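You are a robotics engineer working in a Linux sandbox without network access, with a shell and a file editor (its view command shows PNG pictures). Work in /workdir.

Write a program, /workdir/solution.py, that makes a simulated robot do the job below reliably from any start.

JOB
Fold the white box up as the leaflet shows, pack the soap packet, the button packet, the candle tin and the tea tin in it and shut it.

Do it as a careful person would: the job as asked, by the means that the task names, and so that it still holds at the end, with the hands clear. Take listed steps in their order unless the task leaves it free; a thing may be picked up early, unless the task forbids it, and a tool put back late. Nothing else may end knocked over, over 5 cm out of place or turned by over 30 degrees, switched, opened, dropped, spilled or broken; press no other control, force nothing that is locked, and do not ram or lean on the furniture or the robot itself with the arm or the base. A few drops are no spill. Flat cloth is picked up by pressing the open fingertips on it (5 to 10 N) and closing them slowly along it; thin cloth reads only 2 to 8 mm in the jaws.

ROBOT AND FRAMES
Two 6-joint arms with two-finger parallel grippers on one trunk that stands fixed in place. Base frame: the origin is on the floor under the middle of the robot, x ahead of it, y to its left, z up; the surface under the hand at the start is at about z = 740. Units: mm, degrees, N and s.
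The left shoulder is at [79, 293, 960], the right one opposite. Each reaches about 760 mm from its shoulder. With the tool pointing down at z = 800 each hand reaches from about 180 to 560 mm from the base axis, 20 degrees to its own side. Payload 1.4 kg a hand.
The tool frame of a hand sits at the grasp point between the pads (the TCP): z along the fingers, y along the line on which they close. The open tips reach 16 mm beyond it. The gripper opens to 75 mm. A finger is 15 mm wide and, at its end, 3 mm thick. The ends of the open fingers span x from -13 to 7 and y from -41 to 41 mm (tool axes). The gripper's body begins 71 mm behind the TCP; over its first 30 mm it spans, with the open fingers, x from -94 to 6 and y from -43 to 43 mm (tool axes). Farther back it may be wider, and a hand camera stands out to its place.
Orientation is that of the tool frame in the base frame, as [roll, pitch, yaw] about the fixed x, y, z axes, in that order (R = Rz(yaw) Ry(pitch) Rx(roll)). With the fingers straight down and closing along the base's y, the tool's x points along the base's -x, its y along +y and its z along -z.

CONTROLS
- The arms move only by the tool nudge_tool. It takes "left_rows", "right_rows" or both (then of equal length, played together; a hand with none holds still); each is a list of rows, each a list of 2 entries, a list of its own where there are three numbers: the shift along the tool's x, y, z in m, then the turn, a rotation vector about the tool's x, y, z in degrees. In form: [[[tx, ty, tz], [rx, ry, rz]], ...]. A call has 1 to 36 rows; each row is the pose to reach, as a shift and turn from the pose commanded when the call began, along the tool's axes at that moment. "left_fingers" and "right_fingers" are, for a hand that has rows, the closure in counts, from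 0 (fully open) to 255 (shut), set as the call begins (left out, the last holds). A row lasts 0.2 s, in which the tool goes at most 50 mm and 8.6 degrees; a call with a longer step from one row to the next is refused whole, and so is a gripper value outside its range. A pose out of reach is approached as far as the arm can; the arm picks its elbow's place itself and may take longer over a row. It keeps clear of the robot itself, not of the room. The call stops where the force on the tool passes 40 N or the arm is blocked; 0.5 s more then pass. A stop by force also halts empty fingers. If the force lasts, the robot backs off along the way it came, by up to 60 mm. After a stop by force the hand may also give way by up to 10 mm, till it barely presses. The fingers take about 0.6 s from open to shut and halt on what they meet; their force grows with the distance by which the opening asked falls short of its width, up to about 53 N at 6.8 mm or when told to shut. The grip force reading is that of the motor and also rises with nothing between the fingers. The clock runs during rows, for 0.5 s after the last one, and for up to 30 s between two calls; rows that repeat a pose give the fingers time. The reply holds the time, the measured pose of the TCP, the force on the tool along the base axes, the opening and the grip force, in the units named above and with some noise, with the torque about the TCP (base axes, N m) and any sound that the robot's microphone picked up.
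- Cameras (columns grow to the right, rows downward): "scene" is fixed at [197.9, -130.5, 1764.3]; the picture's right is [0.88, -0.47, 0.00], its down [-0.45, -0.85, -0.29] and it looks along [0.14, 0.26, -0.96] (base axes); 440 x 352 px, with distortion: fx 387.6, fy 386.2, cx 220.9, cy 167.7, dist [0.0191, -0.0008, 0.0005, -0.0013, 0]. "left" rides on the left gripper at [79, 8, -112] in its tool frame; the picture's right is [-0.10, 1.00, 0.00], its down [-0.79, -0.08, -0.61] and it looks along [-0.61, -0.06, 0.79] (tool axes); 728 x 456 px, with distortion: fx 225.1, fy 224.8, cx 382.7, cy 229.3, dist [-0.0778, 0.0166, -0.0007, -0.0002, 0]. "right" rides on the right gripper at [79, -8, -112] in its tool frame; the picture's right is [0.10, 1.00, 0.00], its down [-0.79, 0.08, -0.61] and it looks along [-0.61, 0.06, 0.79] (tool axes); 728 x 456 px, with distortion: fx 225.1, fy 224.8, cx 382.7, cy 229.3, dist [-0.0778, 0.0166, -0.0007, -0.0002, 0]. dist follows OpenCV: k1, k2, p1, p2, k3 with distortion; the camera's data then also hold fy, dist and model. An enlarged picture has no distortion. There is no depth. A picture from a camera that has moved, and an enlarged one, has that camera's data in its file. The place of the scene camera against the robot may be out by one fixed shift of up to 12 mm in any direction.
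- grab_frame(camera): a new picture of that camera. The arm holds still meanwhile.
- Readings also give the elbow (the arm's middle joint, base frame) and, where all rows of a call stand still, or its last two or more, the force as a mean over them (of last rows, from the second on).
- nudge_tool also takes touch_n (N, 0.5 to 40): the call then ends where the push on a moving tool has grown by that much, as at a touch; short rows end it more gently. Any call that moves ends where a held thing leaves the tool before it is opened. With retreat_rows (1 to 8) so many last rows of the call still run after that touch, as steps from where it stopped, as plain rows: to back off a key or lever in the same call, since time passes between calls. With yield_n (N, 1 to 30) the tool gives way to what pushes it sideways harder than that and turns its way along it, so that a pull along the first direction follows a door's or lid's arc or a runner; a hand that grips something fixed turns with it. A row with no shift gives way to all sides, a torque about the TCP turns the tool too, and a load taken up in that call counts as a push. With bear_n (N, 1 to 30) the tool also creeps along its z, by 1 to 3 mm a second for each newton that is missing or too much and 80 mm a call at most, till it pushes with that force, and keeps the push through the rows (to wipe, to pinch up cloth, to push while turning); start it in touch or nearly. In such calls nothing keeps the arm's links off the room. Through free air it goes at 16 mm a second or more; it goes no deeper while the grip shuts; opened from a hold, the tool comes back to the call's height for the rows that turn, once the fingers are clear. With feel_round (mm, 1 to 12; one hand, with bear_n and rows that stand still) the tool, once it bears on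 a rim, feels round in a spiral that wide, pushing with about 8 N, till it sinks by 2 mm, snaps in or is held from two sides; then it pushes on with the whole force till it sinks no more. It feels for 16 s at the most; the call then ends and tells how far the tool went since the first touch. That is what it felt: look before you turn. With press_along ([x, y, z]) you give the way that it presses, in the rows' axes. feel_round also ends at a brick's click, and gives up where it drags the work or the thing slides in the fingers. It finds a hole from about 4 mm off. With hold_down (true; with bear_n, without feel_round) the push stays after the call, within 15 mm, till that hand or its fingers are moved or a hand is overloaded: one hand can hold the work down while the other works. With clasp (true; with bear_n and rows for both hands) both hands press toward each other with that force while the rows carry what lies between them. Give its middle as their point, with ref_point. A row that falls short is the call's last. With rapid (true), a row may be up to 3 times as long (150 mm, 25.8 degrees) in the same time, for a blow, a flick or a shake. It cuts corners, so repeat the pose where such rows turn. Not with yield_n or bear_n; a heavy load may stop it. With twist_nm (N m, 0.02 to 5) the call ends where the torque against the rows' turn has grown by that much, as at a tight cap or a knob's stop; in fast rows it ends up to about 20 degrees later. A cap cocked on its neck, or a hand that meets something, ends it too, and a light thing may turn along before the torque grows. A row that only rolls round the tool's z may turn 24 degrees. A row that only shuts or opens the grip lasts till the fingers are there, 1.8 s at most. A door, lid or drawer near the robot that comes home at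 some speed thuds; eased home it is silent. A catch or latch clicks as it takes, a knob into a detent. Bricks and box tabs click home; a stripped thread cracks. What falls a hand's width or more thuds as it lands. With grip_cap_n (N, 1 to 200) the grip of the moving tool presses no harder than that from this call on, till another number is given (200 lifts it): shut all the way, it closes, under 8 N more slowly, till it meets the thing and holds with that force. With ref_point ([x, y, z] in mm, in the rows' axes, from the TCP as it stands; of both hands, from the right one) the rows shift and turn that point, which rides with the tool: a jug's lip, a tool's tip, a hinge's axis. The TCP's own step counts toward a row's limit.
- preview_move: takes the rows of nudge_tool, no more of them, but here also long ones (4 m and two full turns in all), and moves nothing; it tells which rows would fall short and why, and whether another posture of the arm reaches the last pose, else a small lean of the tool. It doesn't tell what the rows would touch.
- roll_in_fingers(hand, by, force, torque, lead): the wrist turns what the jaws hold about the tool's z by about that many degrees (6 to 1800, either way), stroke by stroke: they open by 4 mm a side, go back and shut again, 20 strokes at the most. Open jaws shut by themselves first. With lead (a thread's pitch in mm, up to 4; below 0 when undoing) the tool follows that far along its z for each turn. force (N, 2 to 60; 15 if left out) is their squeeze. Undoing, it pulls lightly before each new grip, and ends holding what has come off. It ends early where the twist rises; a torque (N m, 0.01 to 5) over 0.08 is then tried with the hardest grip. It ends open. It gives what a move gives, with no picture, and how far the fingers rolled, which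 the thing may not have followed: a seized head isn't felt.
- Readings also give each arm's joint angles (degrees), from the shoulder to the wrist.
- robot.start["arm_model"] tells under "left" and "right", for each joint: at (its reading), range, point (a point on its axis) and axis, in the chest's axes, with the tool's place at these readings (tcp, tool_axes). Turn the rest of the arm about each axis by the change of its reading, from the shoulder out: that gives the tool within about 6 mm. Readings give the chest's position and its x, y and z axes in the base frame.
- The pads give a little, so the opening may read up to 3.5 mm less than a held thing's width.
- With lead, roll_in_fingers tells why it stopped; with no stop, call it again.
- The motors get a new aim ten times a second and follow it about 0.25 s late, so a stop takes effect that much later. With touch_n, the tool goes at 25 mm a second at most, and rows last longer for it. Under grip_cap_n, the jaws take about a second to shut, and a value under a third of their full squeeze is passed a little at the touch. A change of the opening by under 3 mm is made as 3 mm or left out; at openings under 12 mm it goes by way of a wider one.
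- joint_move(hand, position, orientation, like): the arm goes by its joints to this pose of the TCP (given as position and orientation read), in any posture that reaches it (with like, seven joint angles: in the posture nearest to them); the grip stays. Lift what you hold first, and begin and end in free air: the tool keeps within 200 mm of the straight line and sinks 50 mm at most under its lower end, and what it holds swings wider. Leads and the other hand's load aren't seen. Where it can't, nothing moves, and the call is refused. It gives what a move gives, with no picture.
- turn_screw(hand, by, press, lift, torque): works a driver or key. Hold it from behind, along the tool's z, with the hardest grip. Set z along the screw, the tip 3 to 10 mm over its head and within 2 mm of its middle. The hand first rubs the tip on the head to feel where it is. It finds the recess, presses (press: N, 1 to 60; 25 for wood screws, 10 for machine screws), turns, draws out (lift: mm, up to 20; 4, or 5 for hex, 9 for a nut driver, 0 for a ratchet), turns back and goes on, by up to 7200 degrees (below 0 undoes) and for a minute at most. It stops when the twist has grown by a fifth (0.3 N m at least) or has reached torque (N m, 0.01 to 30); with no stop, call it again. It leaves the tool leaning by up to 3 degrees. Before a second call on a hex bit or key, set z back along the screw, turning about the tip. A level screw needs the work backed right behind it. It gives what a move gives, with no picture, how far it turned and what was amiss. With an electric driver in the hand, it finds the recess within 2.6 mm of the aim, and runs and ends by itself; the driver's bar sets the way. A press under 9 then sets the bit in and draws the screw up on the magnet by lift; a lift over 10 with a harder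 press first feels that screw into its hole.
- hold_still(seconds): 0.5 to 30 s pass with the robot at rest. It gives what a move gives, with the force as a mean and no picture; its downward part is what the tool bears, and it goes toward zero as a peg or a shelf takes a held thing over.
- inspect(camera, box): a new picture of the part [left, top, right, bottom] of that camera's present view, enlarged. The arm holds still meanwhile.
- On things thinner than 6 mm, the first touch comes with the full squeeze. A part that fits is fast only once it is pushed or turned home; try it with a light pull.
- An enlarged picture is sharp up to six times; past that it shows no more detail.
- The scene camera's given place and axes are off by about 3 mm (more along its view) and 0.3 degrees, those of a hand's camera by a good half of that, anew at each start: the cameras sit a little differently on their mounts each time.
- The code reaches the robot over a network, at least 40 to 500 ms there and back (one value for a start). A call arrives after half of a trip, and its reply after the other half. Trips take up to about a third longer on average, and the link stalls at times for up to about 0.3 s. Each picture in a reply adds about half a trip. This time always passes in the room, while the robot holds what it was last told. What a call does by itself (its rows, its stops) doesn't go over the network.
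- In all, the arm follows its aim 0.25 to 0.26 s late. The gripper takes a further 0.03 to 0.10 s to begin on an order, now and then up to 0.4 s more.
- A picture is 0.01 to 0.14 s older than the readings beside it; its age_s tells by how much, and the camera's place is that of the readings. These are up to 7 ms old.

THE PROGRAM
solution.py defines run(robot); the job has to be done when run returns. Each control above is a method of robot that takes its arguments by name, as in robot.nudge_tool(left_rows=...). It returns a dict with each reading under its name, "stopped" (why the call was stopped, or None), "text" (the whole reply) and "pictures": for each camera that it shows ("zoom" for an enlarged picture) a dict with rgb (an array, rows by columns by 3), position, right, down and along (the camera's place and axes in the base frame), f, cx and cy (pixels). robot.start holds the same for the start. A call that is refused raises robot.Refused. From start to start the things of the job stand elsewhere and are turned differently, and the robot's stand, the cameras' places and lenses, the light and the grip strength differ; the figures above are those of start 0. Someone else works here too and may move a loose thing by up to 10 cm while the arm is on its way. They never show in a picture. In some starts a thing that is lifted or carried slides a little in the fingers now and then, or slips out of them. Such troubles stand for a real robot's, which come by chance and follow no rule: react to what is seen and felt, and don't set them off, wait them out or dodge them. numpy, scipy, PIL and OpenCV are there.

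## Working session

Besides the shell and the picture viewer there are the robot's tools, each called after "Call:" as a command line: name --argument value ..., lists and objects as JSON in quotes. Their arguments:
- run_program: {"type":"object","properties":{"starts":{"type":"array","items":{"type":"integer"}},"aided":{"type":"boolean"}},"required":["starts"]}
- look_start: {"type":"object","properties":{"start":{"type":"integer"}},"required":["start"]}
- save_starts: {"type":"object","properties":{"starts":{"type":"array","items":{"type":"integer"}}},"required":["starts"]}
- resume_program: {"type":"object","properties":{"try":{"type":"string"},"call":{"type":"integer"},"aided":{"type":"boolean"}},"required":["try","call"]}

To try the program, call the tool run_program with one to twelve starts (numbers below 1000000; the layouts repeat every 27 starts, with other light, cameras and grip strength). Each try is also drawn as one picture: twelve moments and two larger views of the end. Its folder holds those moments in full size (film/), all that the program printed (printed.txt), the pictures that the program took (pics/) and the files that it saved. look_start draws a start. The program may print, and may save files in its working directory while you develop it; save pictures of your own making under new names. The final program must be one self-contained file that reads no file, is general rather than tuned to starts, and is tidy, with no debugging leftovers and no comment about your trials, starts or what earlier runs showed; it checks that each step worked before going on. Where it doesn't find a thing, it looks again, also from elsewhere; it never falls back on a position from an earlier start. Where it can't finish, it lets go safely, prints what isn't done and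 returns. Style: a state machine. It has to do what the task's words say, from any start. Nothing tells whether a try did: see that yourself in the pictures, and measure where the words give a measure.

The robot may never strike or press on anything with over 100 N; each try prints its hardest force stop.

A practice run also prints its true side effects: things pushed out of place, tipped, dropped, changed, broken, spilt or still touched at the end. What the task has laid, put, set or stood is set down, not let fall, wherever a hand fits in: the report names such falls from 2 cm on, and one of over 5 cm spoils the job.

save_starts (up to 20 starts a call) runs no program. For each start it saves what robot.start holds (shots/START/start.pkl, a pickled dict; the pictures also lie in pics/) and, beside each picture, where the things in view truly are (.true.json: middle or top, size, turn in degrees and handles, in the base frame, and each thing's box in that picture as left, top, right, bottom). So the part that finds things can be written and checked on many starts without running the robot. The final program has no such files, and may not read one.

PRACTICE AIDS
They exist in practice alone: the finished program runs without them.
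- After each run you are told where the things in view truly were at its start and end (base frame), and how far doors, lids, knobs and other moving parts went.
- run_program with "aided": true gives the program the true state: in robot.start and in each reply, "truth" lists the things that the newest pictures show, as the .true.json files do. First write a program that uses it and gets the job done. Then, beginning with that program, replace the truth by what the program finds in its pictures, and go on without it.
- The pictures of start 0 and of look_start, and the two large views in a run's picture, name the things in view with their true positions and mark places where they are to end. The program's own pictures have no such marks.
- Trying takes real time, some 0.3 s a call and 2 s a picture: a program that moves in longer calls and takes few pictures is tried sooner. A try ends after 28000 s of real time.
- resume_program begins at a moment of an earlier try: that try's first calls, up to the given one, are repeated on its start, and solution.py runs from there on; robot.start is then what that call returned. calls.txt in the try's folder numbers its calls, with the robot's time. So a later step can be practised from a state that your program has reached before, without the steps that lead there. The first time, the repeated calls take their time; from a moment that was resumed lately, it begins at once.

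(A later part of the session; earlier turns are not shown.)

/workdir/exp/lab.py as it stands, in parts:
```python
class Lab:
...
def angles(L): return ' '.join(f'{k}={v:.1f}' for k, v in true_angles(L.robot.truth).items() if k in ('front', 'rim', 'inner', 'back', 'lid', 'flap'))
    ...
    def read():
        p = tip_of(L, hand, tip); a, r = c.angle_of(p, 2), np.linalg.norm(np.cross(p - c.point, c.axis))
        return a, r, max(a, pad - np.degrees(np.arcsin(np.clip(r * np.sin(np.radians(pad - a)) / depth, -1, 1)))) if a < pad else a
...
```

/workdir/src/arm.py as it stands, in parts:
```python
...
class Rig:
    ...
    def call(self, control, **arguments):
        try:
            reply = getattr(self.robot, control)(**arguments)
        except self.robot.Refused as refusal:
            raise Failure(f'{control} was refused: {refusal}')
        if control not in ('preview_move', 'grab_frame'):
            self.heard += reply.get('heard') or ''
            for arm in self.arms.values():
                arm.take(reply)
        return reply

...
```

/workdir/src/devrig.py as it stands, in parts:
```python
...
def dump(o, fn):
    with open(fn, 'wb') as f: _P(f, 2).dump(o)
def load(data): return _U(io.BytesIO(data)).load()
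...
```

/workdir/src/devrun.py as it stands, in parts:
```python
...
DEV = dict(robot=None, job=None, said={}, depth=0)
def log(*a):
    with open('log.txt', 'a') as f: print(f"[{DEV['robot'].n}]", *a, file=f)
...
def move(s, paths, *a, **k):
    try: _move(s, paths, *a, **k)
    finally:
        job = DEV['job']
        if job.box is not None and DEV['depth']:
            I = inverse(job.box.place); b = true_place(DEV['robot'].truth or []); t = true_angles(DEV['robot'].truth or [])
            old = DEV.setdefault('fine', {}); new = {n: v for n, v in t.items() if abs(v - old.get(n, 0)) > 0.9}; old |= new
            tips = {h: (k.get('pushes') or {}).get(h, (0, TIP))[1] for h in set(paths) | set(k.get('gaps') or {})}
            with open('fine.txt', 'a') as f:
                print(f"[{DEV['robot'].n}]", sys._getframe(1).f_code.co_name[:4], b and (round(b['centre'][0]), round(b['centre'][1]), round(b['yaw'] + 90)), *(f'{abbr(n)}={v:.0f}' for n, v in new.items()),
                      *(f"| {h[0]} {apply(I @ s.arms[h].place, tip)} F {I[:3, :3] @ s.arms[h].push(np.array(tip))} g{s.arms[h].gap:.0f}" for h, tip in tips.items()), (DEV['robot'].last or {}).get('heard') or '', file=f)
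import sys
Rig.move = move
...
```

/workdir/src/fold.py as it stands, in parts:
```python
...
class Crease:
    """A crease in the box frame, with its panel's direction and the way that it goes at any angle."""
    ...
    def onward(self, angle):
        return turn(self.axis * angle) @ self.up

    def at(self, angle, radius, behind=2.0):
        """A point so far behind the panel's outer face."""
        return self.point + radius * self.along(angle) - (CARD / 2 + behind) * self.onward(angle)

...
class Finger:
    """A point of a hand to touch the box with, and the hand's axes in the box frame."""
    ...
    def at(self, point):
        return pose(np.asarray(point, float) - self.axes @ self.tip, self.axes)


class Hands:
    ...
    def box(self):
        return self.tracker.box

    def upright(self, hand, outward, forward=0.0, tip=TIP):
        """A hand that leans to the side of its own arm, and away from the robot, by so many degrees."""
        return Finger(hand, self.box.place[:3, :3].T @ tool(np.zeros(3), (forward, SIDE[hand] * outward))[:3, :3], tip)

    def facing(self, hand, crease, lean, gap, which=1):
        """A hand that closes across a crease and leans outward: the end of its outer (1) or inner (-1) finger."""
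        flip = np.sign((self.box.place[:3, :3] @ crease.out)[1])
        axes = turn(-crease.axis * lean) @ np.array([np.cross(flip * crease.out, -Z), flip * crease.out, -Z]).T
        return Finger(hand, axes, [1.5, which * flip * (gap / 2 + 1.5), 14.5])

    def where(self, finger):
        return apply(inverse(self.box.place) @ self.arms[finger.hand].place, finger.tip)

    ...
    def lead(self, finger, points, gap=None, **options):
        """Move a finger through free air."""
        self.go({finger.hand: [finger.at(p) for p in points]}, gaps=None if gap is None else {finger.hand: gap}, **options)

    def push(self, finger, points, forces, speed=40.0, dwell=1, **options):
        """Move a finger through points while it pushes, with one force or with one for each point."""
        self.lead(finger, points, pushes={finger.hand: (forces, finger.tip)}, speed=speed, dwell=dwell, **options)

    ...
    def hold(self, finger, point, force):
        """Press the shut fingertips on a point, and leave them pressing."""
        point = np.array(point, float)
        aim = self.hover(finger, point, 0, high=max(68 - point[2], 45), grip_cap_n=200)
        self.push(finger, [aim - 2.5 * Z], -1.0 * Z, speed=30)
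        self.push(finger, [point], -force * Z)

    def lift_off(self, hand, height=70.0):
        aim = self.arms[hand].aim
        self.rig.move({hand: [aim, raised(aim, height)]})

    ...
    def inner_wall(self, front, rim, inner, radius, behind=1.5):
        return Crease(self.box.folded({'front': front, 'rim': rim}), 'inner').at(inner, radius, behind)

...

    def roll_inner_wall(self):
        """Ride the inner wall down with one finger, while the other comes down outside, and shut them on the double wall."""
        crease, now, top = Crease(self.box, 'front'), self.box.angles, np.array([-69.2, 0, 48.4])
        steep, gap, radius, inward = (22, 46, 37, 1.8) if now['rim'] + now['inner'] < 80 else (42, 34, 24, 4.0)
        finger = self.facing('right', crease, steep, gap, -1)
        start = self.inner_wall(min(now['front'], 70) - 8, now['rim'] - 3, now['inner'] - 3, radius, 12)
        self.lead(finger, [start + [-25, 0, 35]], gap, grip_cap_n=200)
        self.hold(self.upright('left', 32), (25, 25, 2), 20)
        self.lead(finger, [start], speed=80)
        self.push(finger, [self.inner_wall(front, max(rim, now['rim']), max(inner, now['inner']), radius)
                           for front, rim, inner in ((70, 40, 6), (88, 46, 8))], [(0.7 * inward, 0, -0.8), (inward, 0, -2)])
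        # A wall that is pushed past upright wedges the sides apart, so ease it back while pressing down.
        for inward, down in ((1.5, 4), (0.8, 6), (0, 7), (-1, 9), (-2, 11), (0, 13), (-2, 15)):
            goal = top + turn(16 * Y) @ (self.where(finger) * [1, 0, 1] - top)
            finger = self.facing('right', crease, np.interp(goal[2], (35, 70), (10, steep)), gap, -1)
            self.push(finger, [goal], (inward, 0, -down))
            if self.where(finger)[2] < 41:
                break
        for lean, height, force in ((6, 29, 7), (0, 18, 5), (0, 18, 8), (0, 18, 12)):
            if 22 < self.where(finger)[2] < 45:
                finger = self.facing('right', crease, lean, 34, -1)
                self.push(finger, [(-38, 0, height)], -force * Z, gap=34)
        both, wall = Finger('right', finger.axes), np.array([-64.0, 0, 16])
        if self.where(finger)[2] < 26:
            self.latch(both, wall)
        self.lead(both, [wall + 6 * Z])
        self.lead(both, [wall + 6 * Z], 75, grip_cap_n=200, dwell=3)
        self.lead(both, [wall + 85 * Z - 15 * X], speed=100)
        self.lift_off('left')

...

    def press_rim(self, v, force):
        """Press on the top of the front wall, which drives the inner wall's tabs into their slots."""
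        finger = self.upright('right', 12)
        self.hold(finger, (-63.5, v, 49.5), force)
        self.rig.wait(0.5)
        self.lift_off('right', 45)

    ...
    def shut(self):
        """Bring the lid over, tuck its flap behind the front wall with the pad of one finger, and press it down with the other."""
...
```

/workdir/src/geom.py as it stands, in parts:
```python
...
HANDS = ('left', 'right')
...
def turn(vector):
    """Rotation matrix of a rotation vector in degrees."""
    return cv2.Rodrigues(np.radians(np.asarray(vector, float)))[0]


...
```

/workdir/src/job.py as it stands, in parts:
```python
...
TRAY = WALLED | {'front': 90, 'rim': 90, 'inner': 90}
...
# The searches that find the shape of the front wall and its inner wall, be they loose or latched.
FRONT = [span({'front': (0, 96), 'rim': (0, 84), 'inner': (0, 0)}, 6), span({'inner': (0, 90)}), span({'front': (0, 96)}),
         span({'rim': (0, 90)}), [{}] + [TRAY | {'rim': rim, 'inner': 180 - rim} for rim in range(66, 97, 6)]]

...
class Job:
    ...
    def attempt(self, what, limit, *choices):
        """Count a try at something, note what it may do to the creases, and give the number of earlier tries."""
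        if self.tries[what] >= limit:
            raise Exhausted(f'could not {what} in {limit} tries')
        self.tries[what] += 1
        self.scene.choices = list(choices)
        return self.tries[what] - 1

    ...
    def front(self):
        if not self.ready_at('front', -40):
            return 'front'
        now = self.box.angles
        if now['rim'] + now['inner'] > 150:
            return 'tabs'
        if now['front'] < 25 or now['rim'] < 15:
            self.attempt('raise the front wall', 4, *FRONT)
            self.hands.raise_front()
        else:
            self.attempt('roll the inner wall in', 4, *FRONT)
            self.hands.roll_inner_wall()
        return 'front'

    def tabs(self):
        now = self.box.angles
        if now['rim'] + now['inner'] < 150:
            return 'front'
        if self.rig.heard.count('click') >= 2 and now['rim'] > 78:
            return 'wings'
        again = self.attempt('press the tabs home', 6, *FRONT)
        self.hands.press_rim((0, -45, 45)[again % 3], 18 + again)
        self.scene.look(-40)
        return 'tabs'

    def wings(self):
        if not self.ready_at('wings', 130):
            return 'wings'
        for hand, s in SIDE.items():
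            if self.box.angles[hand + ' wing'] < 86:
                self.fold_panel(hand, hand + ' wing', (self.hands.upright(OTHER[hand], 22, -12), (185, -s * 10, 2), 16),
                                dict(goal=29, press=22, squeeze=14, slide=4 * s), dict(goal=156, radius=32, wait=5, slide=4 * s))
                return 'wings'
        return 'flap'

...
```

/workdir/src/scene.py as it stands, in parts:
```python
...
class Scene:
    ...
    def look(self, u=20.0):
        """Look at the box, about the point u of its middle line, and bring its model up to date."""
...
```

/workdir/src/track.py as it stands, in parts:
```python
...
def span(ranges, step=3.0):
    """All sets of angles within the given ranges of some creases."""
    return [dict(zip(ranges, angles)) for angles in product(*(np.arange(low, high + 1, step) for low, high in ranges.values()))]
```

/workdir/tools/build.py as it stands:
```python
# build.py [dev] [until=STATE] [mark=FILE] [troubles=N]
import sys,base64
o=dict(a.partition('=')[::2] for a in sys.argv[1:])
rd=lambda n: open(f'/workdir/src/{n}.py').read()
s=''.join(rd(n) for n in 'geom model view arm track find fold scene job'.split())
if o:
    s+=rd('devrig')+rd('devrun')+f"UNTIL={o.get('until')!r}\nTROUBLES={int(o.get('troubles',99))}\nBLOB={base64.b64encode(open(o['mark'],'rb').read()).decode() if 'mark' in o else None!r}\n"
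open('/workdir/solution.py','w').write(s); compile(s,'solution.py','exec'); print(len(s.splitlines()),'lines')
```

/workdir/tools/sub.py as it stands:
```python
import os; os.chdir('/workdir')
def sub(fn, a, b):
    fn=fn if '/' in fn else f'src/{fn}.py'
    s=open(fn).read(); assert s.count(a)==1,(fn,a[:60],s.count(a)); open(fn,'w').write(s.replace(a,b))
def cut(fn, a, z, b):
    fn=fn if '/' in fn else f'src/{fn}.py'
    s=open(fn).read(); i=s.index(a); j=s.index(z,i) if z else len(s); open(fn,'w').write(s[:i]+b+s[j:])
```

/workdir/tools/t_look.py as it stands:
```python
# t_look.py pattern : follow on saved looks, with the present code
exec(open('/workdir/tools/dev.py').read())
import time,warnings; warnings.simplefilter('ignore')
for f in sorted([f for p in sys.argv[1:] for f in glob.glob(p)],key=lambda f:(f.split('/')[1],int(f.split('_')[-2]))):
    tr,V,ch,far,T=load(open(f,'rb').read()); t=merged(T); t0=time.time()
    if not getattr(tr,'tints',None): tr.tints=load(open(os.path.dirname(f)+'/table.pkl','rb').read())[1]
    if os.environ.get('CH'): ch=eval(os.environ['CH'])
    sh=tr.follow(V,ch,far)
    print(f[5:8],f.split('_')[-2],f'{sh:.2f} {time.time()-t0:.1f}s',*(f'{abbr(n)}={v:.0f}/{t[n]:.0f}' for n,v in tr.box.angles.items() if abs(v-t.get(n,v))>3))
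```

```bash
cd /workdir && cat > /tmp/p.py <<'EOF'
exec(open('/workdir/tools/sub.py').read())
cut('fold',"    def roll_inner_wall(self):","    def press_rim",'''    def stand_wall(self, crease, gap):
        """Hold the floor down and push the front wall upright; gives the hand's lean, and the point to turn it about next."""
        now = self.box.angles
        if now['rim'] + now['inner'] < 80:
            finger, lean, pivot = self.facing('right', crease, 22, gap, -1), 22, [-69, 0, 48]
            way = [self.inner_wall(min(now['front'], 70) - 8, now['rim'] - 3, now['inner'] - 3, 37, 12)]
            way += [self.inner_wall(front, max(rim, now['rim']), max(8, now['inner']), 37) for front, rim in ((70, 40), (88, 46))]
            opening, forces = gap, [(1.3, 0, -0.8), (1.8, 0, -2)]
        else:
            finger, lean, pivot = self.facing('right', crease, 50, 75), 42, [-72, 0, 33]
            way = [crease.at(angle, 32) for angle in (max(now['front'] - 20, 20), 70, 87)]
            opening, forces = 75, [2.0 * crease.onward(70), 4.0 * X]
        self.lead(finger, [way[0] + [-25, 0, 45]], opening, grip_cap_n=200)
        self.hold(self.upright('left', 32), (25, 25, 2), 20)
        self.lead(finger, way[:1], speed=80)
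        self.push(finger, way[1:], forces)
        if opening != gap:
            self.push(self.facing('right', crease, lean, gap), way[-1:], forces[-1], gap=gap)
        return lean, np.array(pivot, float)

    def roll_inner_wall(self):
        """Ride the inner wall down with one finger, while the other comes down outside, and shut them on the double wall."""
        crease, gap = Crease(self.box, 'front'), 46.0
        steep, pivot = self.stand_wall(crease, gap)
        finger = self.facing('right', crease, steep, gap, -1)
        # A wall that is pushed past upright wedges the sides apart, so ease it back while pressing down.
        for inward, down in ((1.5, 4), (0.8, 6), (0, 7), (-1, 9), (-2, 11), (0, 13), (-2, 15)):
            goal = pivot + turn(16 * Y) @ (self.where(finger) * [1, 0, 1] - pivot)
            finger = self.facing('right', crease, np.interp(goal[2], (35, 70), (10, steep)), gap, -1)
            self.push(finger, [goal], (inward + 3 * (steep > 30), 0, -down))
            if self.where(finger)[2] < 41:
                break
        for lean, height, force in ((6, 29, 7), (0, 17, 5), (0, 17, 8), (0, 17, 12)):
            if 20 < self.where(finger)[2] < 45:
                finger = self.facing('right', crease, lean, 34, -1)
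                self.push(finger, [(-38, 0, height)], -force * Z, gap=34)
        wall = np.array([-64.0, 0, 15])
        if self.where(finger)[2] < 26:
            self.latch(crease, wall)
        both = Finger('right', finger.axes)
        self.lead(both, [wall + 6 * Z])
        self.lead(both, [wall + 6 * Z], 75, grip_cap_n=200, dwell=3)
        self.lead(both, [wall + 85 * Z - 15 * X], speed=100)
        self.lift_off('left')

    def latch(self, crease, wall):
        """Squeeze the double wall shut. Tilting the hand lifts the tabs over the floor; sliding it down rubs them into the slots."""
        def both(lean):
            return Finger('right', self.facing('right', crease, lean, 0).axes)

        self.lead(both(-3), [wall], 0, grip_cap_n=30, speed=25, dwell=5)
        for lean in (6, 10, 14):
            if self.arms['right'].gap > 13:
                self.push(both(lean), [wall], 2 * Z, spin=15, dwell=3)
        if self.arms['right'].gap < 14:
            self.push(both(0), [wall], -8 * Z, spin=15)
            self.push(both(0), [wall - 4 * Z], -24 * Z, grip_cap_n=12, dwell=5)

''')
EOF
python3 /tmp/p.py; python3 tools/build.py dev troubles=0 until=wings mark=runs/052_start108/mark_498.pkl
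```

```text
2012 lines
```

Call:
resume_program --try "052_start108" --call 498 --aided true

```text
start 108: the program ran to its end; ended at 535 s after 52 calls; force stops 1, the hardest at 40 N; side effects: none; picture: runs/055_start108/film.png
truly, at the start (base frame, mm): white box middle [374.0, 25.0, 741.0], turned -63.0 degrees; soap packet middle [230.0, 236.0, 749.0], turned 63.0 degrees; white box inside top [375.0, 26.0, 743.0], turned -63.0 degrees; button packet middle [376.0, -193.0, 749.0], turned 106.0 degrees; candle tin middle [347.0, 270.0, 750.0], turned 125.0 degrees; tea tin middle [483.0, -263.0, 750.0], turned -11.0 degrees; white box right front ear middle [343.0, -125.0, 741.0], turned to -0.0 degrees (shut 90.0, open 0.0); white box left side middle [319.0, 132.0, 741.0], turned to 0.0 degrees (shut 90.0, open 0.0); white box left front ear middle [235.0, 89.0, 741.0], turned to -0.0 degrees (shut 90.0, open 0.0); white box inner wall middle [243.0, -41.0, 741.0], turned to -0.0 degrees (shut 90.0, open 0.0); white box wall top middle [267.0, -29.0, 741.0], turned to -0.0 degrees (shut 90.0, open 0.0); white box left back ear middle [402.0, 174.0, 741.0], turned to 0.0 degrees (shut 90.0, open 0.0); white box front wall middle [291.0, -17.0, 741.0], turned to -0.0 degrees (shut 90.0, open 0.0); white box right side middle [428.0, -82.0, 741.0], turned to 0.0 degrees (shut 90.0, open 0.0); white box back wall middle [456.0, 67.0, 741.0], turned to -0.0 degrees (shut 90.0, open 0.0); white box left lid wing middle [487.0, 206.0, 741.0], turned to 0.0 degrees (shut 90.0, open 0.0)
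truly, at the end (base frame, mm): white box middle [336.0, 7.0, 742.0], turned 0.0 degrees; soap packet middle [272.0, 346.0, 749.0], turned 0.0 degrees; white box inside top [336.0, 9.0, 743.0], turned 0.0 degrees; button packet middle [399.0, -313.0, 749.0], turned 180.0 degrees; candle tin middle [371.0, 346.0, 750.0], turned 128.0 degrees; tea tin middle [483.0, -263.0, 750.0], turned -11.0 degrees; white box inner wall middle [336.0, -66.0, 792.0], turned to 61.4 degrees (shut 90.0, open 0.0); white box wall top middle [336.0, -89.0, 782.0], turned to 50.0 degrees (shut 90.0, open 0.0); white box front wall middle [336.0, -76.0, 760.0], turned to 53.0 degrees (shut 90.0, open 0.0); white box left back ear middle [264.0, 73.0, 768.0], turned to 90.4 degrees (shut 90.0, open 0.0); white box back wall middle [337.0, 100.0, 742.0], turned to -0.0 degrees (shut 90.0, open 0.0); white box right front ear middle [407.0, -62.0, 768.0], turned to 83.8 degrees (shut 90.0, open 0.0); white box left front ear middle [266.0, -61.0, 768.0], turned to 84.7 degrees (shut 90.0, open 0.0); white box left side middle [237.0, 8.0, 765.0], turned to 82.8 degrees (shut 90.0, open 0.0); white box right back ear middle [410.0, 72.0, 768.0], turned to 91.1 degrees (shut 90.0, open 0.0); white box right side middle [436.0, 7.0, 765.0], turned to 83.1 degrees (shut 90.0, open 0.0)
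truly, parts that move: white box right front ear turns from 90 (shut) to 0 (open) degrees: -0 at the start, -0 to 103.4 on the way, 83.8 at the end; white box left side turns from 90 (shut) to 0 (open) degrees: 0 at the start, 0 to 89.4 on the way, 82.8 at the end; white box left front ear turns from 90 (shut) to 0 (open) degrees: -0 at the start, -0 to 103.4 on the way, 84.7 at the end; white box inner wall turns from 90 (shut) to 0 (open) degrees: -0 at the start, -0 to 109.2 on the way, 61.4 at the end; white box wall top turns from 90 (shut) to 0 (open) degrees: -0 at the start, -0 to 92.2 on the way, 50 at the end; white box left back ear turns from 90 (shut) to 0 (open) degrees: 0 at the start, 0 to 90.4 on the way, 90.4 at the end; white box front wall turns from 90 (shut) to 0 (open) degrees: -0 at the start, -0 to 91.9 on the way, 53 at the end; white box right side turns from 90 (shut) to 0 (open) degrees: 0 at the start, 0 to 89.4 on the way, 83.1 at the end
Trouble while trying to fold the front wall and roll the inner wall in: stopped in row 1 (left hand): the force on the tool passed its limit at 40 N (the readings are from after the stop); the commanded pose is now the measured one
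halted at front
```

```bash
cd /workdir && grep look runs/055*/log.txt | cut -c1-120; awk -F'[][]' '$2>521' runs/055*/fine.txt | cut -c1-130 | head -22
```

```text
[502]     look 0.83 (335,2,90) err(-2,-2,-0) front=52/52 rim=35/31 inner=-1/2
[522] go (338, 4, 90) rim=64 inner=29 LS=86 RS=86 | r [-31.2  -0.3  48.3] F [ -0.3  -0.1 -11.3] g46 
[524] go (338, 4, 90) rim=90 front=88 inner=50 RFE=89 LFE=89 LS=89 RS=89 | r [-42.9   0.4  26.2] F [-2.1  0.3 -7.2] g46 
[526] go (337, 4, 90) inner=53 rim=88 | r [-37.8   1.   20.7] F [-1.7 -0.1 -2.9] g35 
[528] go (337, 4, 90) front=88 rim=92 | r [-36.9  -0.2  15.2] F [-0.7  0.1 -3.8] g34 
[530] go (338, 4, 90) inner=68 front=90 rim=91 | r [-60.3   0.2  16.8] F [-0.9 -0.2 -0.4] g21 
[532] go (338, 4, 90) inner=103 front=89 rim=71 | r [-63.6   0.5  18.4] F [ 0.5 -0.1  0.2] g12 
[534] go (338, 4, 90) inner=105 rim=70 RFE=90 LFE=90 | r [-64.    0.1  16.4] F [-0.6 -0.1 -8.5] g12 
[536] go (338, 4, 90) inner=109 | r [-66.1  -0.2  -0.6] F [ -0.8   0.3 -18.4] g10 
[538] go (337, 4, 90) rim=71 | r [-66.2   1.1   4.4] F [-1.   0.1  8. ] g9 
[540] go (338, 4, 90) inner=108 rim=70 | r [-64.8  -0.8   7.6] F [0. 0. 0.] g74 
```

```bash
cd /workdir && tail -4 runs/055*/fine.txt | cut -c1-150; tail -5 runs/055*/log.txt | cut -c1-200; tail -14 runs/055*/calls.txt | cut -c1-200; ls runs/055*/ runs/055*/film
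```

```text
[534] go (338, 4, 90) inner=105 rim=70 RFE=90 LFE=90 | r [-64.    0.1  16.4] F [-0.6 -0.1 -8.5] g12 
[536] go (338, 4, 90) inner=109 | r [-66.1  -0.2  -0.6] F [ -0.8   0.3 -18.4] g10 
[538] go (337, 4, 90) rim=71 | r [-66.2   1.1   4.4] F [-1.   0.1  8. ] g9 
[540] go (338, 4, 90) inner=108 rim=70 | r [-64.8  -0.8   7.6] F [0. 0. 0.] g74 
[498] FRONT t 0
[502]     look 0.83 (335,2,90) err(-2,-2,-0) front=52/52 rim=35/31 inner=-1/2
[540]   roll_inner_wall  FAILED stopped in row 1 (left hand): the force on the tool passed its limit at 40 N (the readings are from after the stop); the commanded pose is now the mea (338,4,90) front=
[540] FAILURE stopped in row 1 (left hand): the force on the tool passed its limit at 40 N (the readings are from after the stop); the commanded pose is now the measured one
[550] FRONT t 535
537 524.2 s preview_move
538 525.8 s nudge_tool
539 526.0 s preview_move
540 526.8 s nudge_tool
541 526.9 s preview_move
542 527.7 s nudge_tool
543 527.8 s preview_move
544 529.4 s nudge_tool
545 529.5 s preview_move
546 531.3 s nudge_tool
547 531.4 s preview_move
548 533.2 s nudge_tool
549 534.1 s joint_move
550 534.9 s joint_move
runs/055_start108/:
calls.txt
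film
film.png
fine.txt
log.txt
look_502_0.pkl
mark_498.pkl
mark_550.pkl
pics
printed.txt
solution.py

runs/055_start108/film:
00_488s.png
01_488s.png
02_488s.png
03_514s.png
04_514s.png
05_514s.png
06_514s.png
07_514s.png
08_514s.png
09_535s.png
10_535s.png
11_535s.png
```

```bash
cd /workdir && cut -c1-170 runs/038*/printed.txt | head -20; cut -c1-170 runs/037*/printed.txt | tail -12
```

```text
[385] look 0.64 [325.2  26.3 740. ] 89.5 true ([324.0, 27.0, 742.0], 90.0) front=90 inner=107 LBE=75 LFE=90 LS=81 RBE=74 RFE=90 RS=88 rim=72
!! heard click, click
[391] touch: (324,27,90) front=90 inner=98 LFE=90 LS=89 RBE=74 RFE=90 RS=89 rim=81 | r tip [-59.2  -4.3  50.1] lag [ 4.4 -4.4  1.1] push [-0.4  0.7 -1.2] 
[393] 6: (324,27,90)  | r tip [-59.4  -4.4  49.3] lag [ 4.2 -4.5 -0.7] push [-0.4  0.6 -5.4] 
['stops so far: 2, the hardest at 43 N']
[395] 12: (324,27,90) inner=94 rim=85 | r tip [-59.2  -3.9  47.8] lag [ 4.5 -4.1 -2.2] push [ -0.3   0.6 -10.7] 
['stops so far: 2, the hardest at 43 N']
[397] 18: (324,27,90) inner=89 rim=90 | r tip [-59.7  -4.3  46.2] lag [ 4.  -4.4 -3.8] push [ -0.4   0.5 -15.9] 
['stops so far: 2, the hardest at 43 N']
[399] 24: (324,27,90) front=90 inner=86 LS=90 RS=90 rim=94 | r tip [-59.2  -4.2  44.6] lag [ 4.5 -4.3 -5.4] push [ -0.4   0.4 -21.3] 
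['stops so far: 2, the hardest at 43 N']
[401] 28: (324,27,90)  | r tip [-61.   -2.1  40.9] lag [ 2.6 -2.2 -9.1] push [ -0.4   0.3 -23.9] 
['stops so far: 2, the hardest at 43 N']
[403] off: (323,25,90) front=89
[407] look 0.73 [323.8  24.  740. ] 89.2 true ([323.0, 25.0, 742.0], 90.0) front=89 inner=85 LBE=74 LFE=90 LS=90 RBE=74 RFE=90 RS=90 rim=94
mark tray call 407
[361] z 21: (325,7,89) inner=26 rim=60 | r tip [-47.2   5.2  53.2] lag [-10.    5.   32.2] push [  4.9  -0.3 -16.3] 
STOP stopped in row 5 (right hand): the force on the tool passed its limit at 41 N (the readings are from after the stop); the commanded pose is now the measured one
[363] z 14: (322,6,89) inner=21 LFE=98 LS=84 RFE=97 RS=85 rim=62 | r tip [-48.9   8.7  56.6] lag [-0.1 -0.5  0. ] push [0. 0. 0.] 
mark caged call 363
[365] press: (322,2,89) front=90 inner=49 LFE=90 LS=90 RFE=90 RS=90 rim=97 | r tip [-40.2   4.1   3.8] lag [ -2.    4.  -10.2] push [-0.3 -0.6 -7.4] 
[367] shut 8.7: (324,10,89) inner=110 LS=88 RS=88 rim=70 | r tip [-44.8   2.6   3.6] lag [ -6.7   2.5 -10.4] push [ 0.5 -0.3 -7.8] 
mark shut call 367
[369] pressed 8.7: (324,10,89)  | r tip [-46.    3.3   1.8] lag [  2.1   3.1 -12.2] push [  0.6  -0.3 -17.9] 
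[373] open: (324,27,90) inner=107 rim=72
[375] released: (324,27,90) 
[383] look 0.36 [329.4  22.9 739.8] 90.2 true ([324.0, 27.0, 742.0], 90.0) front=90 inner=107 LBE=75 LFE=90 LS=81 RBE=74 RFE=90 RS=88 rim=72
mark tray call 383
```

```bash
cd /workdir && cat > /tmp/p.py <<'EOF'
exec(open('/workdir/tools/sub.py').read())
cut('fold',"        for lean, height, force in ((6, 29, 7), (0, 17, 5)","    def press_rim",'''        for lean, height, force in ((6, 29, 7), (0, 13, 4), (0, 13, 7), (0, 13, 11)):
            if 15 < self.where(finger)[2] < 45:
                finger = self.facing('right', crease, lean, 34, -1)
                self.push(finger, [(-38, 0, height)], -force * Z, gap=34)
        both = Finger('right', finger.axes)
        if self.where(finger)[2] < 26:
            self.latch(crease)
        here = self.where(both) * [1, 0, 1]
        self.lead(both, [here + Z])
        self.lead(both, [here + 10 * Z], 75, grip_cap_n=200, dwell=3)
        self.lead(both, [(-80, 0, 100)], speed=100)
        self.lift_off('left')

    def latch(self, crease):
        """Squeeze the double wall shut. Tilting the hand lifts the tabs over the floor; sliding it down rubs them into the slots."""
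        def both(lean):
            return Finger('right', self.facing('right', crease, lean, 0).axes)

        wall = [(-64, 0, 11)]
        self.lead(both(-2), wall, 0, grip_cap_n=35, speed=25, dwell=5)
        for lean in (6, 10):
            if self.arms['right'].gap > 9.5:
                self.push(both(lean), wall, 2 * Z, spin=15, dwell=3)
                self.push(both(0), wall, 2 * Z, spin=15, dwell=5)
        if self.arms['right'].gap < 13:
            self.push(both(0), wall, -19 * Z, grip_cap_n=10, dwell=5)

''')
sub('fold',"(25, 25, 2), 20)","(25, 25, 2), 16)")
sub('devrun',"""(DEV['robot'].last or {}).get('heard') or '', file=f)""","""(DEV['robot'].last or {}).get('heard') or '',
                      *(f'!{h[0]}{n:.0f}' for h in HANDS for n in [np.linalg.norm((DEV['robot'].last or {}).get(h + '_wrist_force', 0))] if n > 28), file=f)""")
EOF
python3 /tmp/p.py; python3 tools/build.py dev troubles=0 mark=runs/052_start108/mark_498.pkl
```

```text
2014 lines
```

Call:
resume_program --try "052_start108" --call 498 --aided true

```text
start 108: the program ran to its end; ended at 669 s after 200 calls; force stops 0; side effects: none; picture: runs/056_start108/film.png
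truly, at the start (base frame, mm): white box middle [374.0, 25.0, 741.0], turned -63.0 degrees; soap packet middle [230.0, 236.0, 749.0], turned 63.0 degrees; white box inside top [375.0, 26.0, 743.0], turned -63.0 degrees; button packet middle [376.0, -193.0, 749.0], turned 106.0 degrees; candle tin middle [347.0, 270.0, 750.0], turned 125.0 degrees; tea tin middle [483.0, -263.0, 750.0], turned -11.0 degrees; white box right front ear middle [343.0, -125.0, 741.0], turned to -0.0 degrees (shut 90.0, open 0.0); white box left side middle [319.0, 132.0, 741.0], turned to 0.0 degrees (shut 90.0, open 0.0); white box left front ear middle [235.0, 89.0, 741.0], turned to -0.0 degrees (shut 90.0, open 0.0); white box inner wall middle [243.0, -41.0, 741.0], turned to -0.0 degrees (shut 90.0, open 0.0); white box wall top middle [267.0, -29.0, 741.0], turned to -0.0 degrees (shut 90.0, open 0.0); white box left back ear middle [402.0, 174.0, 741.0], turned to 0.0 degrees (shut 90.0, open 0.0); white box front wall middle [291.0, -17.0, 741.0], turned to -0.0 degrees (shut 90.0, open 0.0); white box right side middle [428.0, -82.0, 741.0], turned to 0.0 degrees (shut 90.0, open 0.0); white box back wall middle [456.0, 67.0, 741.0], turned to -0.0 degrees (shut 90.0, open 0.0); white box left lid wing middle [487.0, 206.0, 741.0], turned to 0.0 degrees (shut 90.0, open 0.0)
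truly, at the end (base frame, mm): white box middle [339.0, 2.0, 742.0], turned 0.0 degrees; soap packet middle [272.0, 346.0, 749.0], turned 0.0 degrees; white box inside top [339.0, 4.0, 743.0], turned 0.0 degrees; button packet middle [399.0, -313.0, 749.0], turned 180.0 degrees; candle tin middle [371.0, 346.0, 750.0], turned 128.0 degrees; tea tin middle [483.0, -263.0, 750.0], turned -11.0 degrees; white box wall top middle [339.0, -64.0, 789.0], turned to 81.1 degrees (shut 90.0, open 0.0); white box right back ear middle [410.0, 67.0, 765.0], turned to 91.0 degrees (shut 90.0, open 0.0); white box left back ear middle [269.0, 68.0, 765.0], turned to 90.3 degrees (shut 90.0, open 0.0); white box front wall middle [339.0, -67.0, 765.0], turned to 89.5 degrees (shut 90.0, open 0.0); white box inner wall middle [339.0, -60.0, 766.0], turned to 97.9 degrees (shut 90.0, open 0.0); white box back wall middle [339.0, 95.0, 741.0], turned to -0.0 degrees (shut 90.0, open 0.0); white box left front ear middle [271.0, -63.0, 766.0], turned to 89.6 degrees (shut 90.0, open 0.0); white box right side middle [436.0, 2.0, 765.0], turned to 88.9 degrees (shut 90.0, open 0.0); white box left side middle [242.0, 3.0, 765.0], turned to 88.9 degrees (shut 90.0, open 0.0); white box lid middle [340.0, 183.0, 741.0], turned to -0.0 degrees (shut 90.0, open 0.0)
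truly, parts that move: white box right front ear turns from 90 (shut) to 0 (open) degrees: -0 at the start, -0 to 103.4 on the way, 89.6 at the end; white box left side turns from 90 (shut) to 0 (open) degrees: 0 at the start, 0 to 90.2 on the way, 88.9 at the end; white box left front ear turns from 90 (shut) to 0 (open) degrees: -0 at the start, -0 to 103.4 on the way, 89.6 at the end; white box inner wall turns from 90 (shut) to 0 (open) degrees: -0 at the start, -0 to 110 on the way, 97.9 at the end; white box wall top turns from 90 (shut) to 0 (open) degrees: -0 at the start, -0 to 97.5 on the way, 81.1 at the end; white box left back ear turns from 90 (shut) to 0 (open) degrees: 0 at the start, 0 to 90.4 on the way, 90.3 at the end; white box front wall turns from 90 (shut) to 0 (open) degrees: -0 at the start, -0 to 91.9 on the way, 89.5 at the end; white box right side turns from 90 (shut) to 0 (open) degrees: 0 at the start, 0 to 90.2 on the way, 88.9 at the end
Trouble while trying to fold the front wall and roll the inner wall in: could not roll the inner wall in in 4 tries
Not done: fold the front wall and roll the inner wall in; press the tabs home; fold the lid's wings; fold the lid's flap; raise the lid; pack the things; shut the box
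```

```bash
cd /workdir && awk -F'[][]' '$2>521' runs/056*/fine.txt | cut -c1-130 | head -16; grep -v '^\[[0-9]*\] [A-Z]* t ' runs/056*/log.txt | cut -c1-170
```

```text
[522] go (337, 4, 90) rim=62 inner=32 LS=85 RS=85 | r [-32.5   0.   48.2] F [ -0.5  -0.2 -10.8] g46 
[524] go (337, 4, 90) front=89 rim=98 inner=45 RFE=90 LFE=90 LS=90 RS=90 | r [-44.6   0.6  23.4] F [-2.5  0.4 -5.6] g46 
[526] go (337, 4, 90) rim=97 RFE=90 LFE=90 | r [-39.8   0.6  20.5] F [-1.4 -0.1 -3.1] g35 
[528] go (337, 4, 90) inner=50 | r [-36.   -0.5  12.2] F [-0.7 -0.  -3.3] g34 
[530] go (338, 4, 90) inner=109 front=90 rim=69 LS=89 RS=89 | r [-64.4   0.3  10.7] F [-0.2 -0.2  0. ] g10 
[532] go (338, 4, 90) rim=70 | r [-66.   -0.2  11.4] F [1.7 0.5 1.4] g10 
[534] go (338, 4, 90) inner=107 rim=73 | r [-66.2   0.6  11.3] F [-0.1  0.1  2. ] g9 
[536] go (338, 4, 90) inner=100 rim=81 | r [-67.    0.3   0. ] F [ -0.5   0.2 -13.9] g9 click, click
[538] go (338, 4, 90) | r [-66.4   0.2   2.5] F [ 0.3 -0.1 -0.8] g9 
[540] go (338, 4, 90) front=90 inner=99 | r [-67.3   1.6   6. ] F [-0.3 -0.3  1.8] g75 
[542] go (338, 4, 90) | r [-79.5   1.7  95.9] F [-0.2 -0.2  1.9] g75 
[544] lift (338, 3, 90) | l [26.1 26.4 68.1] F [ 0.8 -0.3  1.3] g0 
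[554] go (338, 3, 90) | r [-64.4  -3.1  61.8] F [ 0.6  0.2 -1.3] g0 
[556] go (338, 3, 90) | r [-64.4   0.7  49.9] F [ 0.9  0.2 -2.7] g0 
[558] go (338, 3, 90) | r [-66.4   0.1  47.4] F [  0.1   0.2 -17.2] g0 
[561] lift (338, 3, 90) | r [-64.6  -0.6  91.9] F [-0.2 -0.1  0.8] g0 
[502]     look 0.84 (335,2,90) err(-2,-2,-0) front=51/52 rim=35/31 inner=-0/2
[544]   roll_inner_wall   (338,3,90) front=90 inner=99 LBE=90 LFE=90 LS=89 RBE=91 RFE=90 RS=89 rim=80
[548]     look 0.63 (335,1,90) err(-3,-2,-0) front=89/90 rim=87/80 inner=15/99 LS=85/89 LFE=84/90 RS=83/89 RFE=84/90
[548]     lookF 0.63 (335,1,90) err(-3,-2,-0) front=89/90 rim=87/80 inner=15/99 LS=85/89 LFE=84/90 RS=83/89 RFE=84/90
[552]     look 0.79 (335,2,90) err(-3,-1,-0) front=89/90 rim=72/80 inner=108/99
[561]   press_rim   (338,3,90) 
[565]     look 0.71 (335,2,90) err(-3,-1,-0) front=90/90 rim=51/80 inner=27/98 RFE=86/90
[569]     look 0.72 (335,2,90) err(-3,-1,-0) rim=52/80 inner=29/98 RFE=85/90
[601]   roll_inner_wall   (338,3,90) 
[605]     look 0.75 (335,1,89) err(-3,-2,-1) front=89/90 rim=87/81 inner=15/98
[637]   roll_inner_wall   (339,3,90) 
[641]     look 0.76 (336,1,90) err(-3,-2,-0) front=89/90 rim=67/81 inner=118/98
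[650]   press_rim   (339,3,90) 
[654]     look 0.72 (337,1,90) err(-2,-2,-0) front=86/90 rim=71/81 inner=6/98
[658]     look 0.71 (337,1,90) err(-2,-2,-0) rim=72/81 inner=7/98
[688]   roll_inner_wall   (339,2,90) 
[692]     look 0.75 (337,0,90) err(-2,-2,-0) front=89/90 rim=82/81 inner=29/98 RFE=86/90
[692] FAILURE could not roll the inner wall in in 4 tries
```

```bash
cd /workdir && cat > /tmp/p.py <<'EOF'
exec(open('/workdir/tools/sub.py').read())
sub('job',"""FRONT = [span({'front': (0, 96), 'rim': (0, 84), 'inner': (0, 0)}, 6), span({'inner': (0, 90)}), span({'front': (0, 96)}),
         span({'rim': (0, 90)}), [{}] + [TRAY | {'rim': rim, 'inner': 180 - rim} for rim in range(66, 97, 6)]]""",
"""FRONT = [span({'front': (0, 66), 'rim': (0, 66), 'inner': (0, 0)}, 6), span({'inner': (0, 78)}), span({'front': (0, 66)}),
         span({'rim': (0, 66)}), [{}, TRAY]]""")
sub('job',"""        if now['rim'] + now['inner'] > 150:
            return 'tabs'
""","""        if now['front'] > 78:
            return 'tabs'
        self.rig.heard = ''
""")
cut('job',"    def tabs(self):","    def wings","""    def tabs(self):
        if self.box.angles['front'] <= 78:
            return 'front'
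        if self.tries['press the tabs home'] and self.rig.heard.count('click') >= 2:
            return 'wings'
        again = self.attempt('press the tabs home', 6, *FRONT)
        self.hands.press_rim((0, -45, 45)[again % 3], 17 + again)
        self.scene.look(-40)
        return 'tabs'

""")
sub('fold',"(-63.5, v, 49.5)","(-61, v, 49.5)")
sub('arm',"""        if control not in ('preview_move', 'grab_frame'):
            self.heard += reply.get('heard') or ''
""","""        self.heard += reply.get('heard') or ''
        if control not in ('preview_move', 'grab_frame'):
""")
EOF
python3 /tmp/p.py; CH="FRONT" python3 tools/t_look.py 'runs/056*/look_*_0.pkl' 'runs/054*/look_*_0.pkl' 'runs/053*/look_5*_0.pkl'; ls runs/056*/mark*| tr '\n' ' '
```

```text
053 502 0.84 1.0s rim=35/31
053 548 0.80 1.0s
053 590 0.79 1.0s
054 502 0.83 1.0s rim=35/31
054 544 0.74 1.0s rim=69/49 inner=22/47
054 582 0.67 1.0s rim=67/49 inner=9/47
054 620 0.70 1.0s rim=68/49 inner=13/47
054 658 0.67 0.9s rim=68/49 inner=11/47
056 502 0.84 1.0s rim=35/31
056 548 0.76 1.0s rim=90/80 inner=90/99
056 552 0.81 0.9s rim=90/80 inner=90/99 RS=92/89
056 565 0.76 0.9s rim=90/80 inner=90/98
056 569 0.76 0.9s rim=90/80 inner=90/98
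056 605 0.75 0.9s rim=90/81 inner=90/98
056 641 0.77 1.0s rim=90/81 inner=90/98
056 654 0.77 1.0s rim=90/81 inner=90/98
056 658 0.75 1.0s rim=90/81 inner=90/98
056 692 0.75 1.0s rim=90/81 inner=90/98
runs/056_start108/mark_498.pkl runs/056_start108/mark_544.pkl runs/056_start108/mark_552.pkl runs/056_start108/mark_565.pkl runs/056_start108/mark_601.pkl runs/056_start108/mark_637.pkl runs/056_start108/mark_641.pkl runs/056_start108/mark_654.pkl runs/056_start108/mark_688.pkl 
```

```bash
cd /workdir && cat > /tmp/p.py <<'EOF'
exec(open('/workdir/tools/sub.py').read())
cut('job',"FRONT = [span(","\n\n","""FRONT = [span({'front': (0, 66), 'rim': (0, 54), 'inner': (0, 0)}, 6), span({'rim': (12, 54), 'inner': (0, 72)}, 7),
         span({'front': (0, 66)}), span({'inner': (0, 78)}), [{}, TRAY]]""")
sub('fold',"now['rim'] + now['inner'] < 80","now['rim'] + now['inner'] < 74")
EOF
python3 /tmp/p.py; CH="FRONT" python3 tools/t_look.py 'runs/056*/look_5[04]*_0.pkl' 'runs/054*/look_*_0.pkl' 'runs/053*/look_5*_0.pkl' 'runs/052*/look_[56]*_0.pkl' 'runs/050*/look_[67][1450]*_0.pkl'
```

```text
050 65 0.94 1.6s rim=10/-0
050 613 0.81 1.7s rim=21/32 inner=17/2 RBE=90/79
050 651 0.76 1.7s RBE=88/79
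050 707 0.78 1.7s rim=18/25 RS=84/80
050 745 0.79 1.7s rim=14/25 inner=15/0
050 758 0.70 1.7s front=32/40 rim=50/25 inner=-4/0
052 502 0.83 1.4s rim=14/31 inner=21/2
052 540 0.79 1.3s rim=40/35 inner=7/12
052 578 0.80 1.3s front=58/53 rim=31/50 inner=76/60 RS=79/82
052 614 0.80 1.3s front=58/53 rim=31/49 inner=77/62
052 650 0.75 1.4s rim=30/49 inner=81/63
053 502 0.79 1.4s rim=39/31
053 548 0.75 1.4s rim=13/56 inner=50/1
053 590 0.75 1.4s rim=11/56 inner=52/1
054 502 0.83 1.4s rim=13/31 inner=22/2
054 544 0.74 1.4s front=62/53 rim=21/49 inner=67/47
054 582 0.74 1.4s front=58/45 rim=21/49 inner=64/47
054 620 0.71 1.5s front=58/47 rim=20/49 inner=67/47
054 658 0.71 1.5s front=61/45 rim=8/49 inner=73/47
056 502 0.84 1.4s rim=15/31 inner=21/2
056 548 0.76 1.4s rim=90/80 inner=90/99
```

```bash
cd /workdir && cat > /tmp/p.py <<'EOF'
exec(open('/workdir/tools/sub.py').read())
cut('job',"FRONT = [span(","\n\n","""FRONT = [[{'front': front, 'rim': min(bend, 50), 'inner': max(bend - 50, 0)} for front in range(0, 67, 6) for bend in range(0, 127, 6)],
         span({'front': (0, 66)}), span({'inner': (-6, 78)}), [{}, TRAY]]""")
EOF
python3 /tmp/p.py; CH="FRONT" python3 tools/t_look.py 'runs/056*/look_5[04]*_0.pkl' 'runs/054*/look_*_0.pkl' 'runs/053*/look_5*_0.pkl' 'runs/052*/look_[56]*_0.pkl' 'runs/050*/look_[67][1450]*_0.pkl'
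```

```text
050 65 0.96 1.1s
050 613 0.80 1.1s RBE=90/79
050 651 0.75 1.2s RBE=88/79
050 707 0.75 1.1s inner=4/0
050 745 0.78 1.1s
050 758 0.73 1.2s front=32/40 rim=41/25
052 502 0.83 0.9s
052 540 0.78 0.9s rim=43/35 inner=4/12
052 578 0.76 0.9s RS=79/82
052 614 0.72 0.9s rim=46/49
052 650 0.73 0.8s rim=45/49
053 502 0.84 0.8s
053 548 0.80 0.8s rim=52/56 inner=7/1
053 590 0.79 0.8s rim=52/56 inner=8/1
054 502 0.83 0.9s
054 544 0.75 1.0s
054 582 0.79 0.9s
054 620 0.76 1.0s
054 658 0.79 1.0s
056 502 0.84 0.9s
056 548 0.76 1.0s rim=90/80 inner=90/99
```

```bash
cd /workdir
cat > tools/lg.sh <<'EOF'
#!/bin/bash
# lg.sh RUN [from] : step log;  fine moves with tools/fn.sh RUN from to
grep -v '^\[[0-9]*\] [A-Z]* t ' /workdir/runs/$1*/log.txt | awk -F'[][]' -v a=${2:-0} '$2>=a' | cut -c1-${W:-160}
EOF
cat > tools/fn.sh <<'EOF'
#!/bin/bash
awk -F'[][]' -v a=$2 -v b=$3 '$2>=a && $2<=b' /workdir/runs/$1*/fine.txt | sed 's/  */ /g; s/\[ /[/g; s/ \]/]/g' | cut -c1-${W:-170}
EOF
chmod +x tools/*.sh; python3 - <<'EOF'
exec(open('/workdir/tools/dev.py').read())
n,job=load(open('/workdir/runs/056_start108/mark_544.pkl','rb').read()); job.scene.choices=FRONT; dump((n,job),'/workdir/runs/056_start108/mark_544b.pkl')
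EOF
python3 tools/build.py dev troubles=0 mark=runs/056_start108/mark_544b.pkl
```

```text
2014 lines
```

Call:
resume_program --try "056_start108" --call 544 --aided true

```text
start 108: the program ran to its end; ended at 1060 s after 542 calls; force stops 0; side effects: none; picture: runs/057_start108/film.png
truly, at the start (base frame, mm): white box middle [374.0, 25.0, 741.0], turned -63.0 degrees; soap packet middle [230.0, 236.0, 749.0], turned 63.0 degrees; white box inside top [375.0, 26.0, 743.0], turned -63.0 degrees; button packet middle [376.0, -193.0, 749.0], turned 106.0 degrees; candle tin middle [347.0, 270.0, 750.0], turned 125.0 degrees; tea tin middle [483.0, -263.0, 750.0], turned -11.0 degrees; white box right front ear middle [343.0, -125.0, 741.0], turned to -0.0 degrees (shut 90.0, open 0.0); white box left side middle [319.0, 132.0, 741.0], turned to 0.0 degrees (shut 90.0, open 0.0); white box left front ear middle [235.0, 89.0, 741.0], turned to -0.0 degrees (shut 90.0, open 0.0); white box inner wall middle [243.0, -41.0, 741.0], turned to -0.0 degrees (shut 90.0, open 0.0); white box wall top middle [267.0, -29.0, 741.0], turned to -0.0 degrees (shut 90.0, open 0.0); white box left back ear middle [402.0, 174.0, 741.0], turned to 0.0 degrees (shut 90.0, open 0.0); white box front wall middle [291.0, -17.0, 741.0], turned to -0.0 degrees (shut 90.0, open 0.0); white box right side middle [428.0, -82.0, 741.0], turned to 0.0 degrees (shut 90.0, open 0.0); white box back wall middle [456.0, 67.0, 741.0], turned to -0.0 degrees (shut 90.0, open 0.0); white box left lid wing middle [487.0, 206.0, 741.0], turned to 0.0 degrees (shut 90.0, open 0.0)
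truly, at the end (base frame, mm): white box middle [327.0, -67.0, 742.0], turned -1.0 degrees; soap packet middle [272.0, 346.0, 749.0], turned 0.0 degrees; white box inside top [327.0, -65.0, 743.0], turned -1.0 degrees; button packet middle [399.0, -313.0, 749.0], turned 180.0 degrees; candle tin middle [371.0, 346.0, 750.0], turned 128.0 degrees; tea tin middle [483.0, -263.0, 750.0], turned -11.0 degrees; white box wall top middle [326.0, -133.0, 789.0], turned to 82.6 degrees (shut 90.0, open 0.0); white box inner wall middle [326.0, -129.0, 766.0], turned to 96.5 degrees (shut 90.0, open 0.0); white box front wall middle [326.0, -136.0, 765.0], turned to 89.4 degrees (shut 90.0, open 0.0); white box left front ear middle [259.0, -132.0, 766.0], turned to 89.6 degrees (shut 90.0, open 0.0); white box left lid wing middle [239.0, 118.0, 759.0], turned to 92.3 degrees (shut 90.0, open 0.0); white box lid middle [330.0, 113.0, 742.0], turned to -0.7 degrees (shut 90.0, open 0.0); white box left side middle [230.0, -66.0, 765.0], turned to 88.8 degrees (shut 90.0, open 0.0); white box left back ear middle [258.0, 0.0, 765.0], turned to 90.3 degrees (shut 90.0, open 0.0); white box right side middle [424.0, -68.0, 765.0], turned to 89.0 degrees (shut 90.0, open 0.0); white box lid flap middle [331.0, 191.0, 755.0], turned to 43.1 degrees (shut 90.0, open 0.0)
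truly, parts that move: white box right front ear turns from 90 (shut) to 0 (open) degrees: -0 at the start, -0 to 103.4 on the way, 89.6 at the end; white box left side turns from 90 (shut) to 0 (open) degrees: 0 at the start, 0 to 90.2 on the way, 88.8 at the end; white box left front ear turns from 90 (shut) to 0 (open) degrees: -0 at the start, -0 to 103.4 on the way, 89.6 at the end; white box inner wall turns from 90 (shut) to 0 (open) degrees: -0 at the start, -0 to 110 on the way, 96.5 at the end; white box wall top turns from 90 (shut) to 0 (open) degrees: -0 at the start, -0 to 97.5 on the way, 82.6 at the end; white box left back ear turns from 90 (shut) to 0 (open) degrees: 0 at the start, 0 to 90.4 on the way, 90.3 at the end; white box front wall turns from 90 (shut) to 0 (open) degrees: -0 at the start, -0 to 91.9 on the way, 89.4 at the end; white box right side turns from 90 (shut) to 0 (open) degrees: 0 at the start, 0 to 90.2 on the way, 89 at the end
Trouble while trying to raise the lid: could not raise the lid in 4 tries
Not done: raise the lid; pack the things; shut the box
```

```bash
cd /workdir && tools/lg.sh 057
```

```text
[548]     look 0.76 (335,1,90) err(-3,-2,-0) front=89/90 rim=90/80 inner=90/99
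[557]   press_rim   (338,3,90) front=89 inner=96 LBE=90 LFE=90 LS=89 RBE=91 RFE=90 RS=89 rim=83
[561]     look 0.75 (335,1,90) err(-3,-2,-0) front=89/89 rim=90/83 inner=90/96
[565]     look 0.68 (335,2,90) err(-3,-1,-0) rim=92/83 inner=90/96
[579]   shift right  (255,3,1) 
[583]     look 0.90 (252,2,0) err(-3,-1,-1) 
[601]   pry left left wing  (255,4,1) LW=11
[605]     look 0.89 (252,3,1) err(-3,-1,-0) LW=10/11
[651]     swing  158.3 (255,4,1) LW=153
[654]   fold left left wing  (255,4,1) LW=90
[660]     look 0.81 (252,3,0) err(-3,-1,-1) LW=81/90
[698]     swing  159.2 (255,5,1) LW=154
[701]   fold left left wing  (255,5,1) LW=92
[707]     look 0.86 (252,3,1) err(-3,-2,-0) LW=93/92
[725]   pry right right wing  (256,4,1) RW=10
[729]     look 0.84 (252,2,0) err(-4,-2,-1) RW=10/10
[777]     swing  154.5 (256,4,1) RW=150
[780]   fold right right wing  (256,4,1) RW=89
[786]     look 0.76 (252,3,0) err(-4,-1,-1) RW=89/89
[790]     look 0.83 (252,2,0) err(-4,-2,-1) 
[804]   shift right  (329,-62,90) 
[808]     look 0.75 (325,-64,89) err(-4,-2,-1) rim=96/83 inner=86/96
[826]   pry left flap  (329,-61,90) flap=10
[830]     look 0.73 (325,-63,89) err(-4,-2,-1) rim=101/83 inner=83/96 flap=8/10
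[868]     swing  103.2 (329,-60,90) flap=102
[870]   fold left flap  (329,-60,90) flap=55
[876]     look 0.76 (325,-62,89) err(-4,-2,-1) rim=106/83 inner=79/96 flap=55/55
[896]     slip_under right  (329,-62,90) flap=34
[916]     swing  97.2 (329,-62,90) 
[921]   raise_lid   (329,-62,90) flap=43
[925]     look 0.69 (325,-63,89) err(-4,-1,-1) rim=125/83 inner=62/96 back=1 lid=-2/-1 flap=53/43 LFE=94/90
[945]     slip_under right  (328,-64,90) flap=32
[965]     swing  97.5 (328,-64,90) 
[970]   raise_lid   (328,-64,90) flap=43
[974]     look 0.73 (325,-65,89) err(-3,-1,-1) rim=136/83 inner=53/96 back=0 lid=-1/-1 flap=48/43 LFE=94/90
[994]     slip_under right  (329,-65,89,z742 t1) flap=35
[1014]     swing  97.5 (329,-65,89) 
[1019]   raise_lid   (329,-65,89) flap=43
[1023]     look 0.64 (325,-65,89) err(-4,0,0) front=85/89 rim=144/83 inner=50/96 back=-0 lid=0/-1 flap=48/43 LFE=94/90
[1023]     lookF 0.64 (325,-65,89) err(-4,0,0) front=85/89 rim=144/83 inner=50/96 back=-0 lid=0/-1 flap=48/43 LFE=94/90
[1027]     look 0.82 (325,-66,89) err(-4,-1,0) rim=144/83 inner=48/96 back=-1 lid=1/-1
[1047]     slip_under right  (327,-67,89) flap=33
[1067]     swing  97.0 (327,-67,89) 
[1072]   raise_lid   (327,-67,89) flap=43
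[1076]     look 0.64 (323,-68,89) err(-4,-1,0) front=86/89 rim=150/83 inner=46/96 back=-0 lid=0/-1 flap=47/43
[1076]     lookF 0.64 (323,-68,89) err(-4,-1,0) front=86/89 rim=150/83 inner=46/96 back=-0 lid=0/-1 flap=47/43
[1080]     look 0.79 (324,-69,89) err(-3,-2,0) rim=149/83 inner=42/96 back=-1 lid=2/-1
[1080] FAILURE could not raise the lid in 4 tries
```

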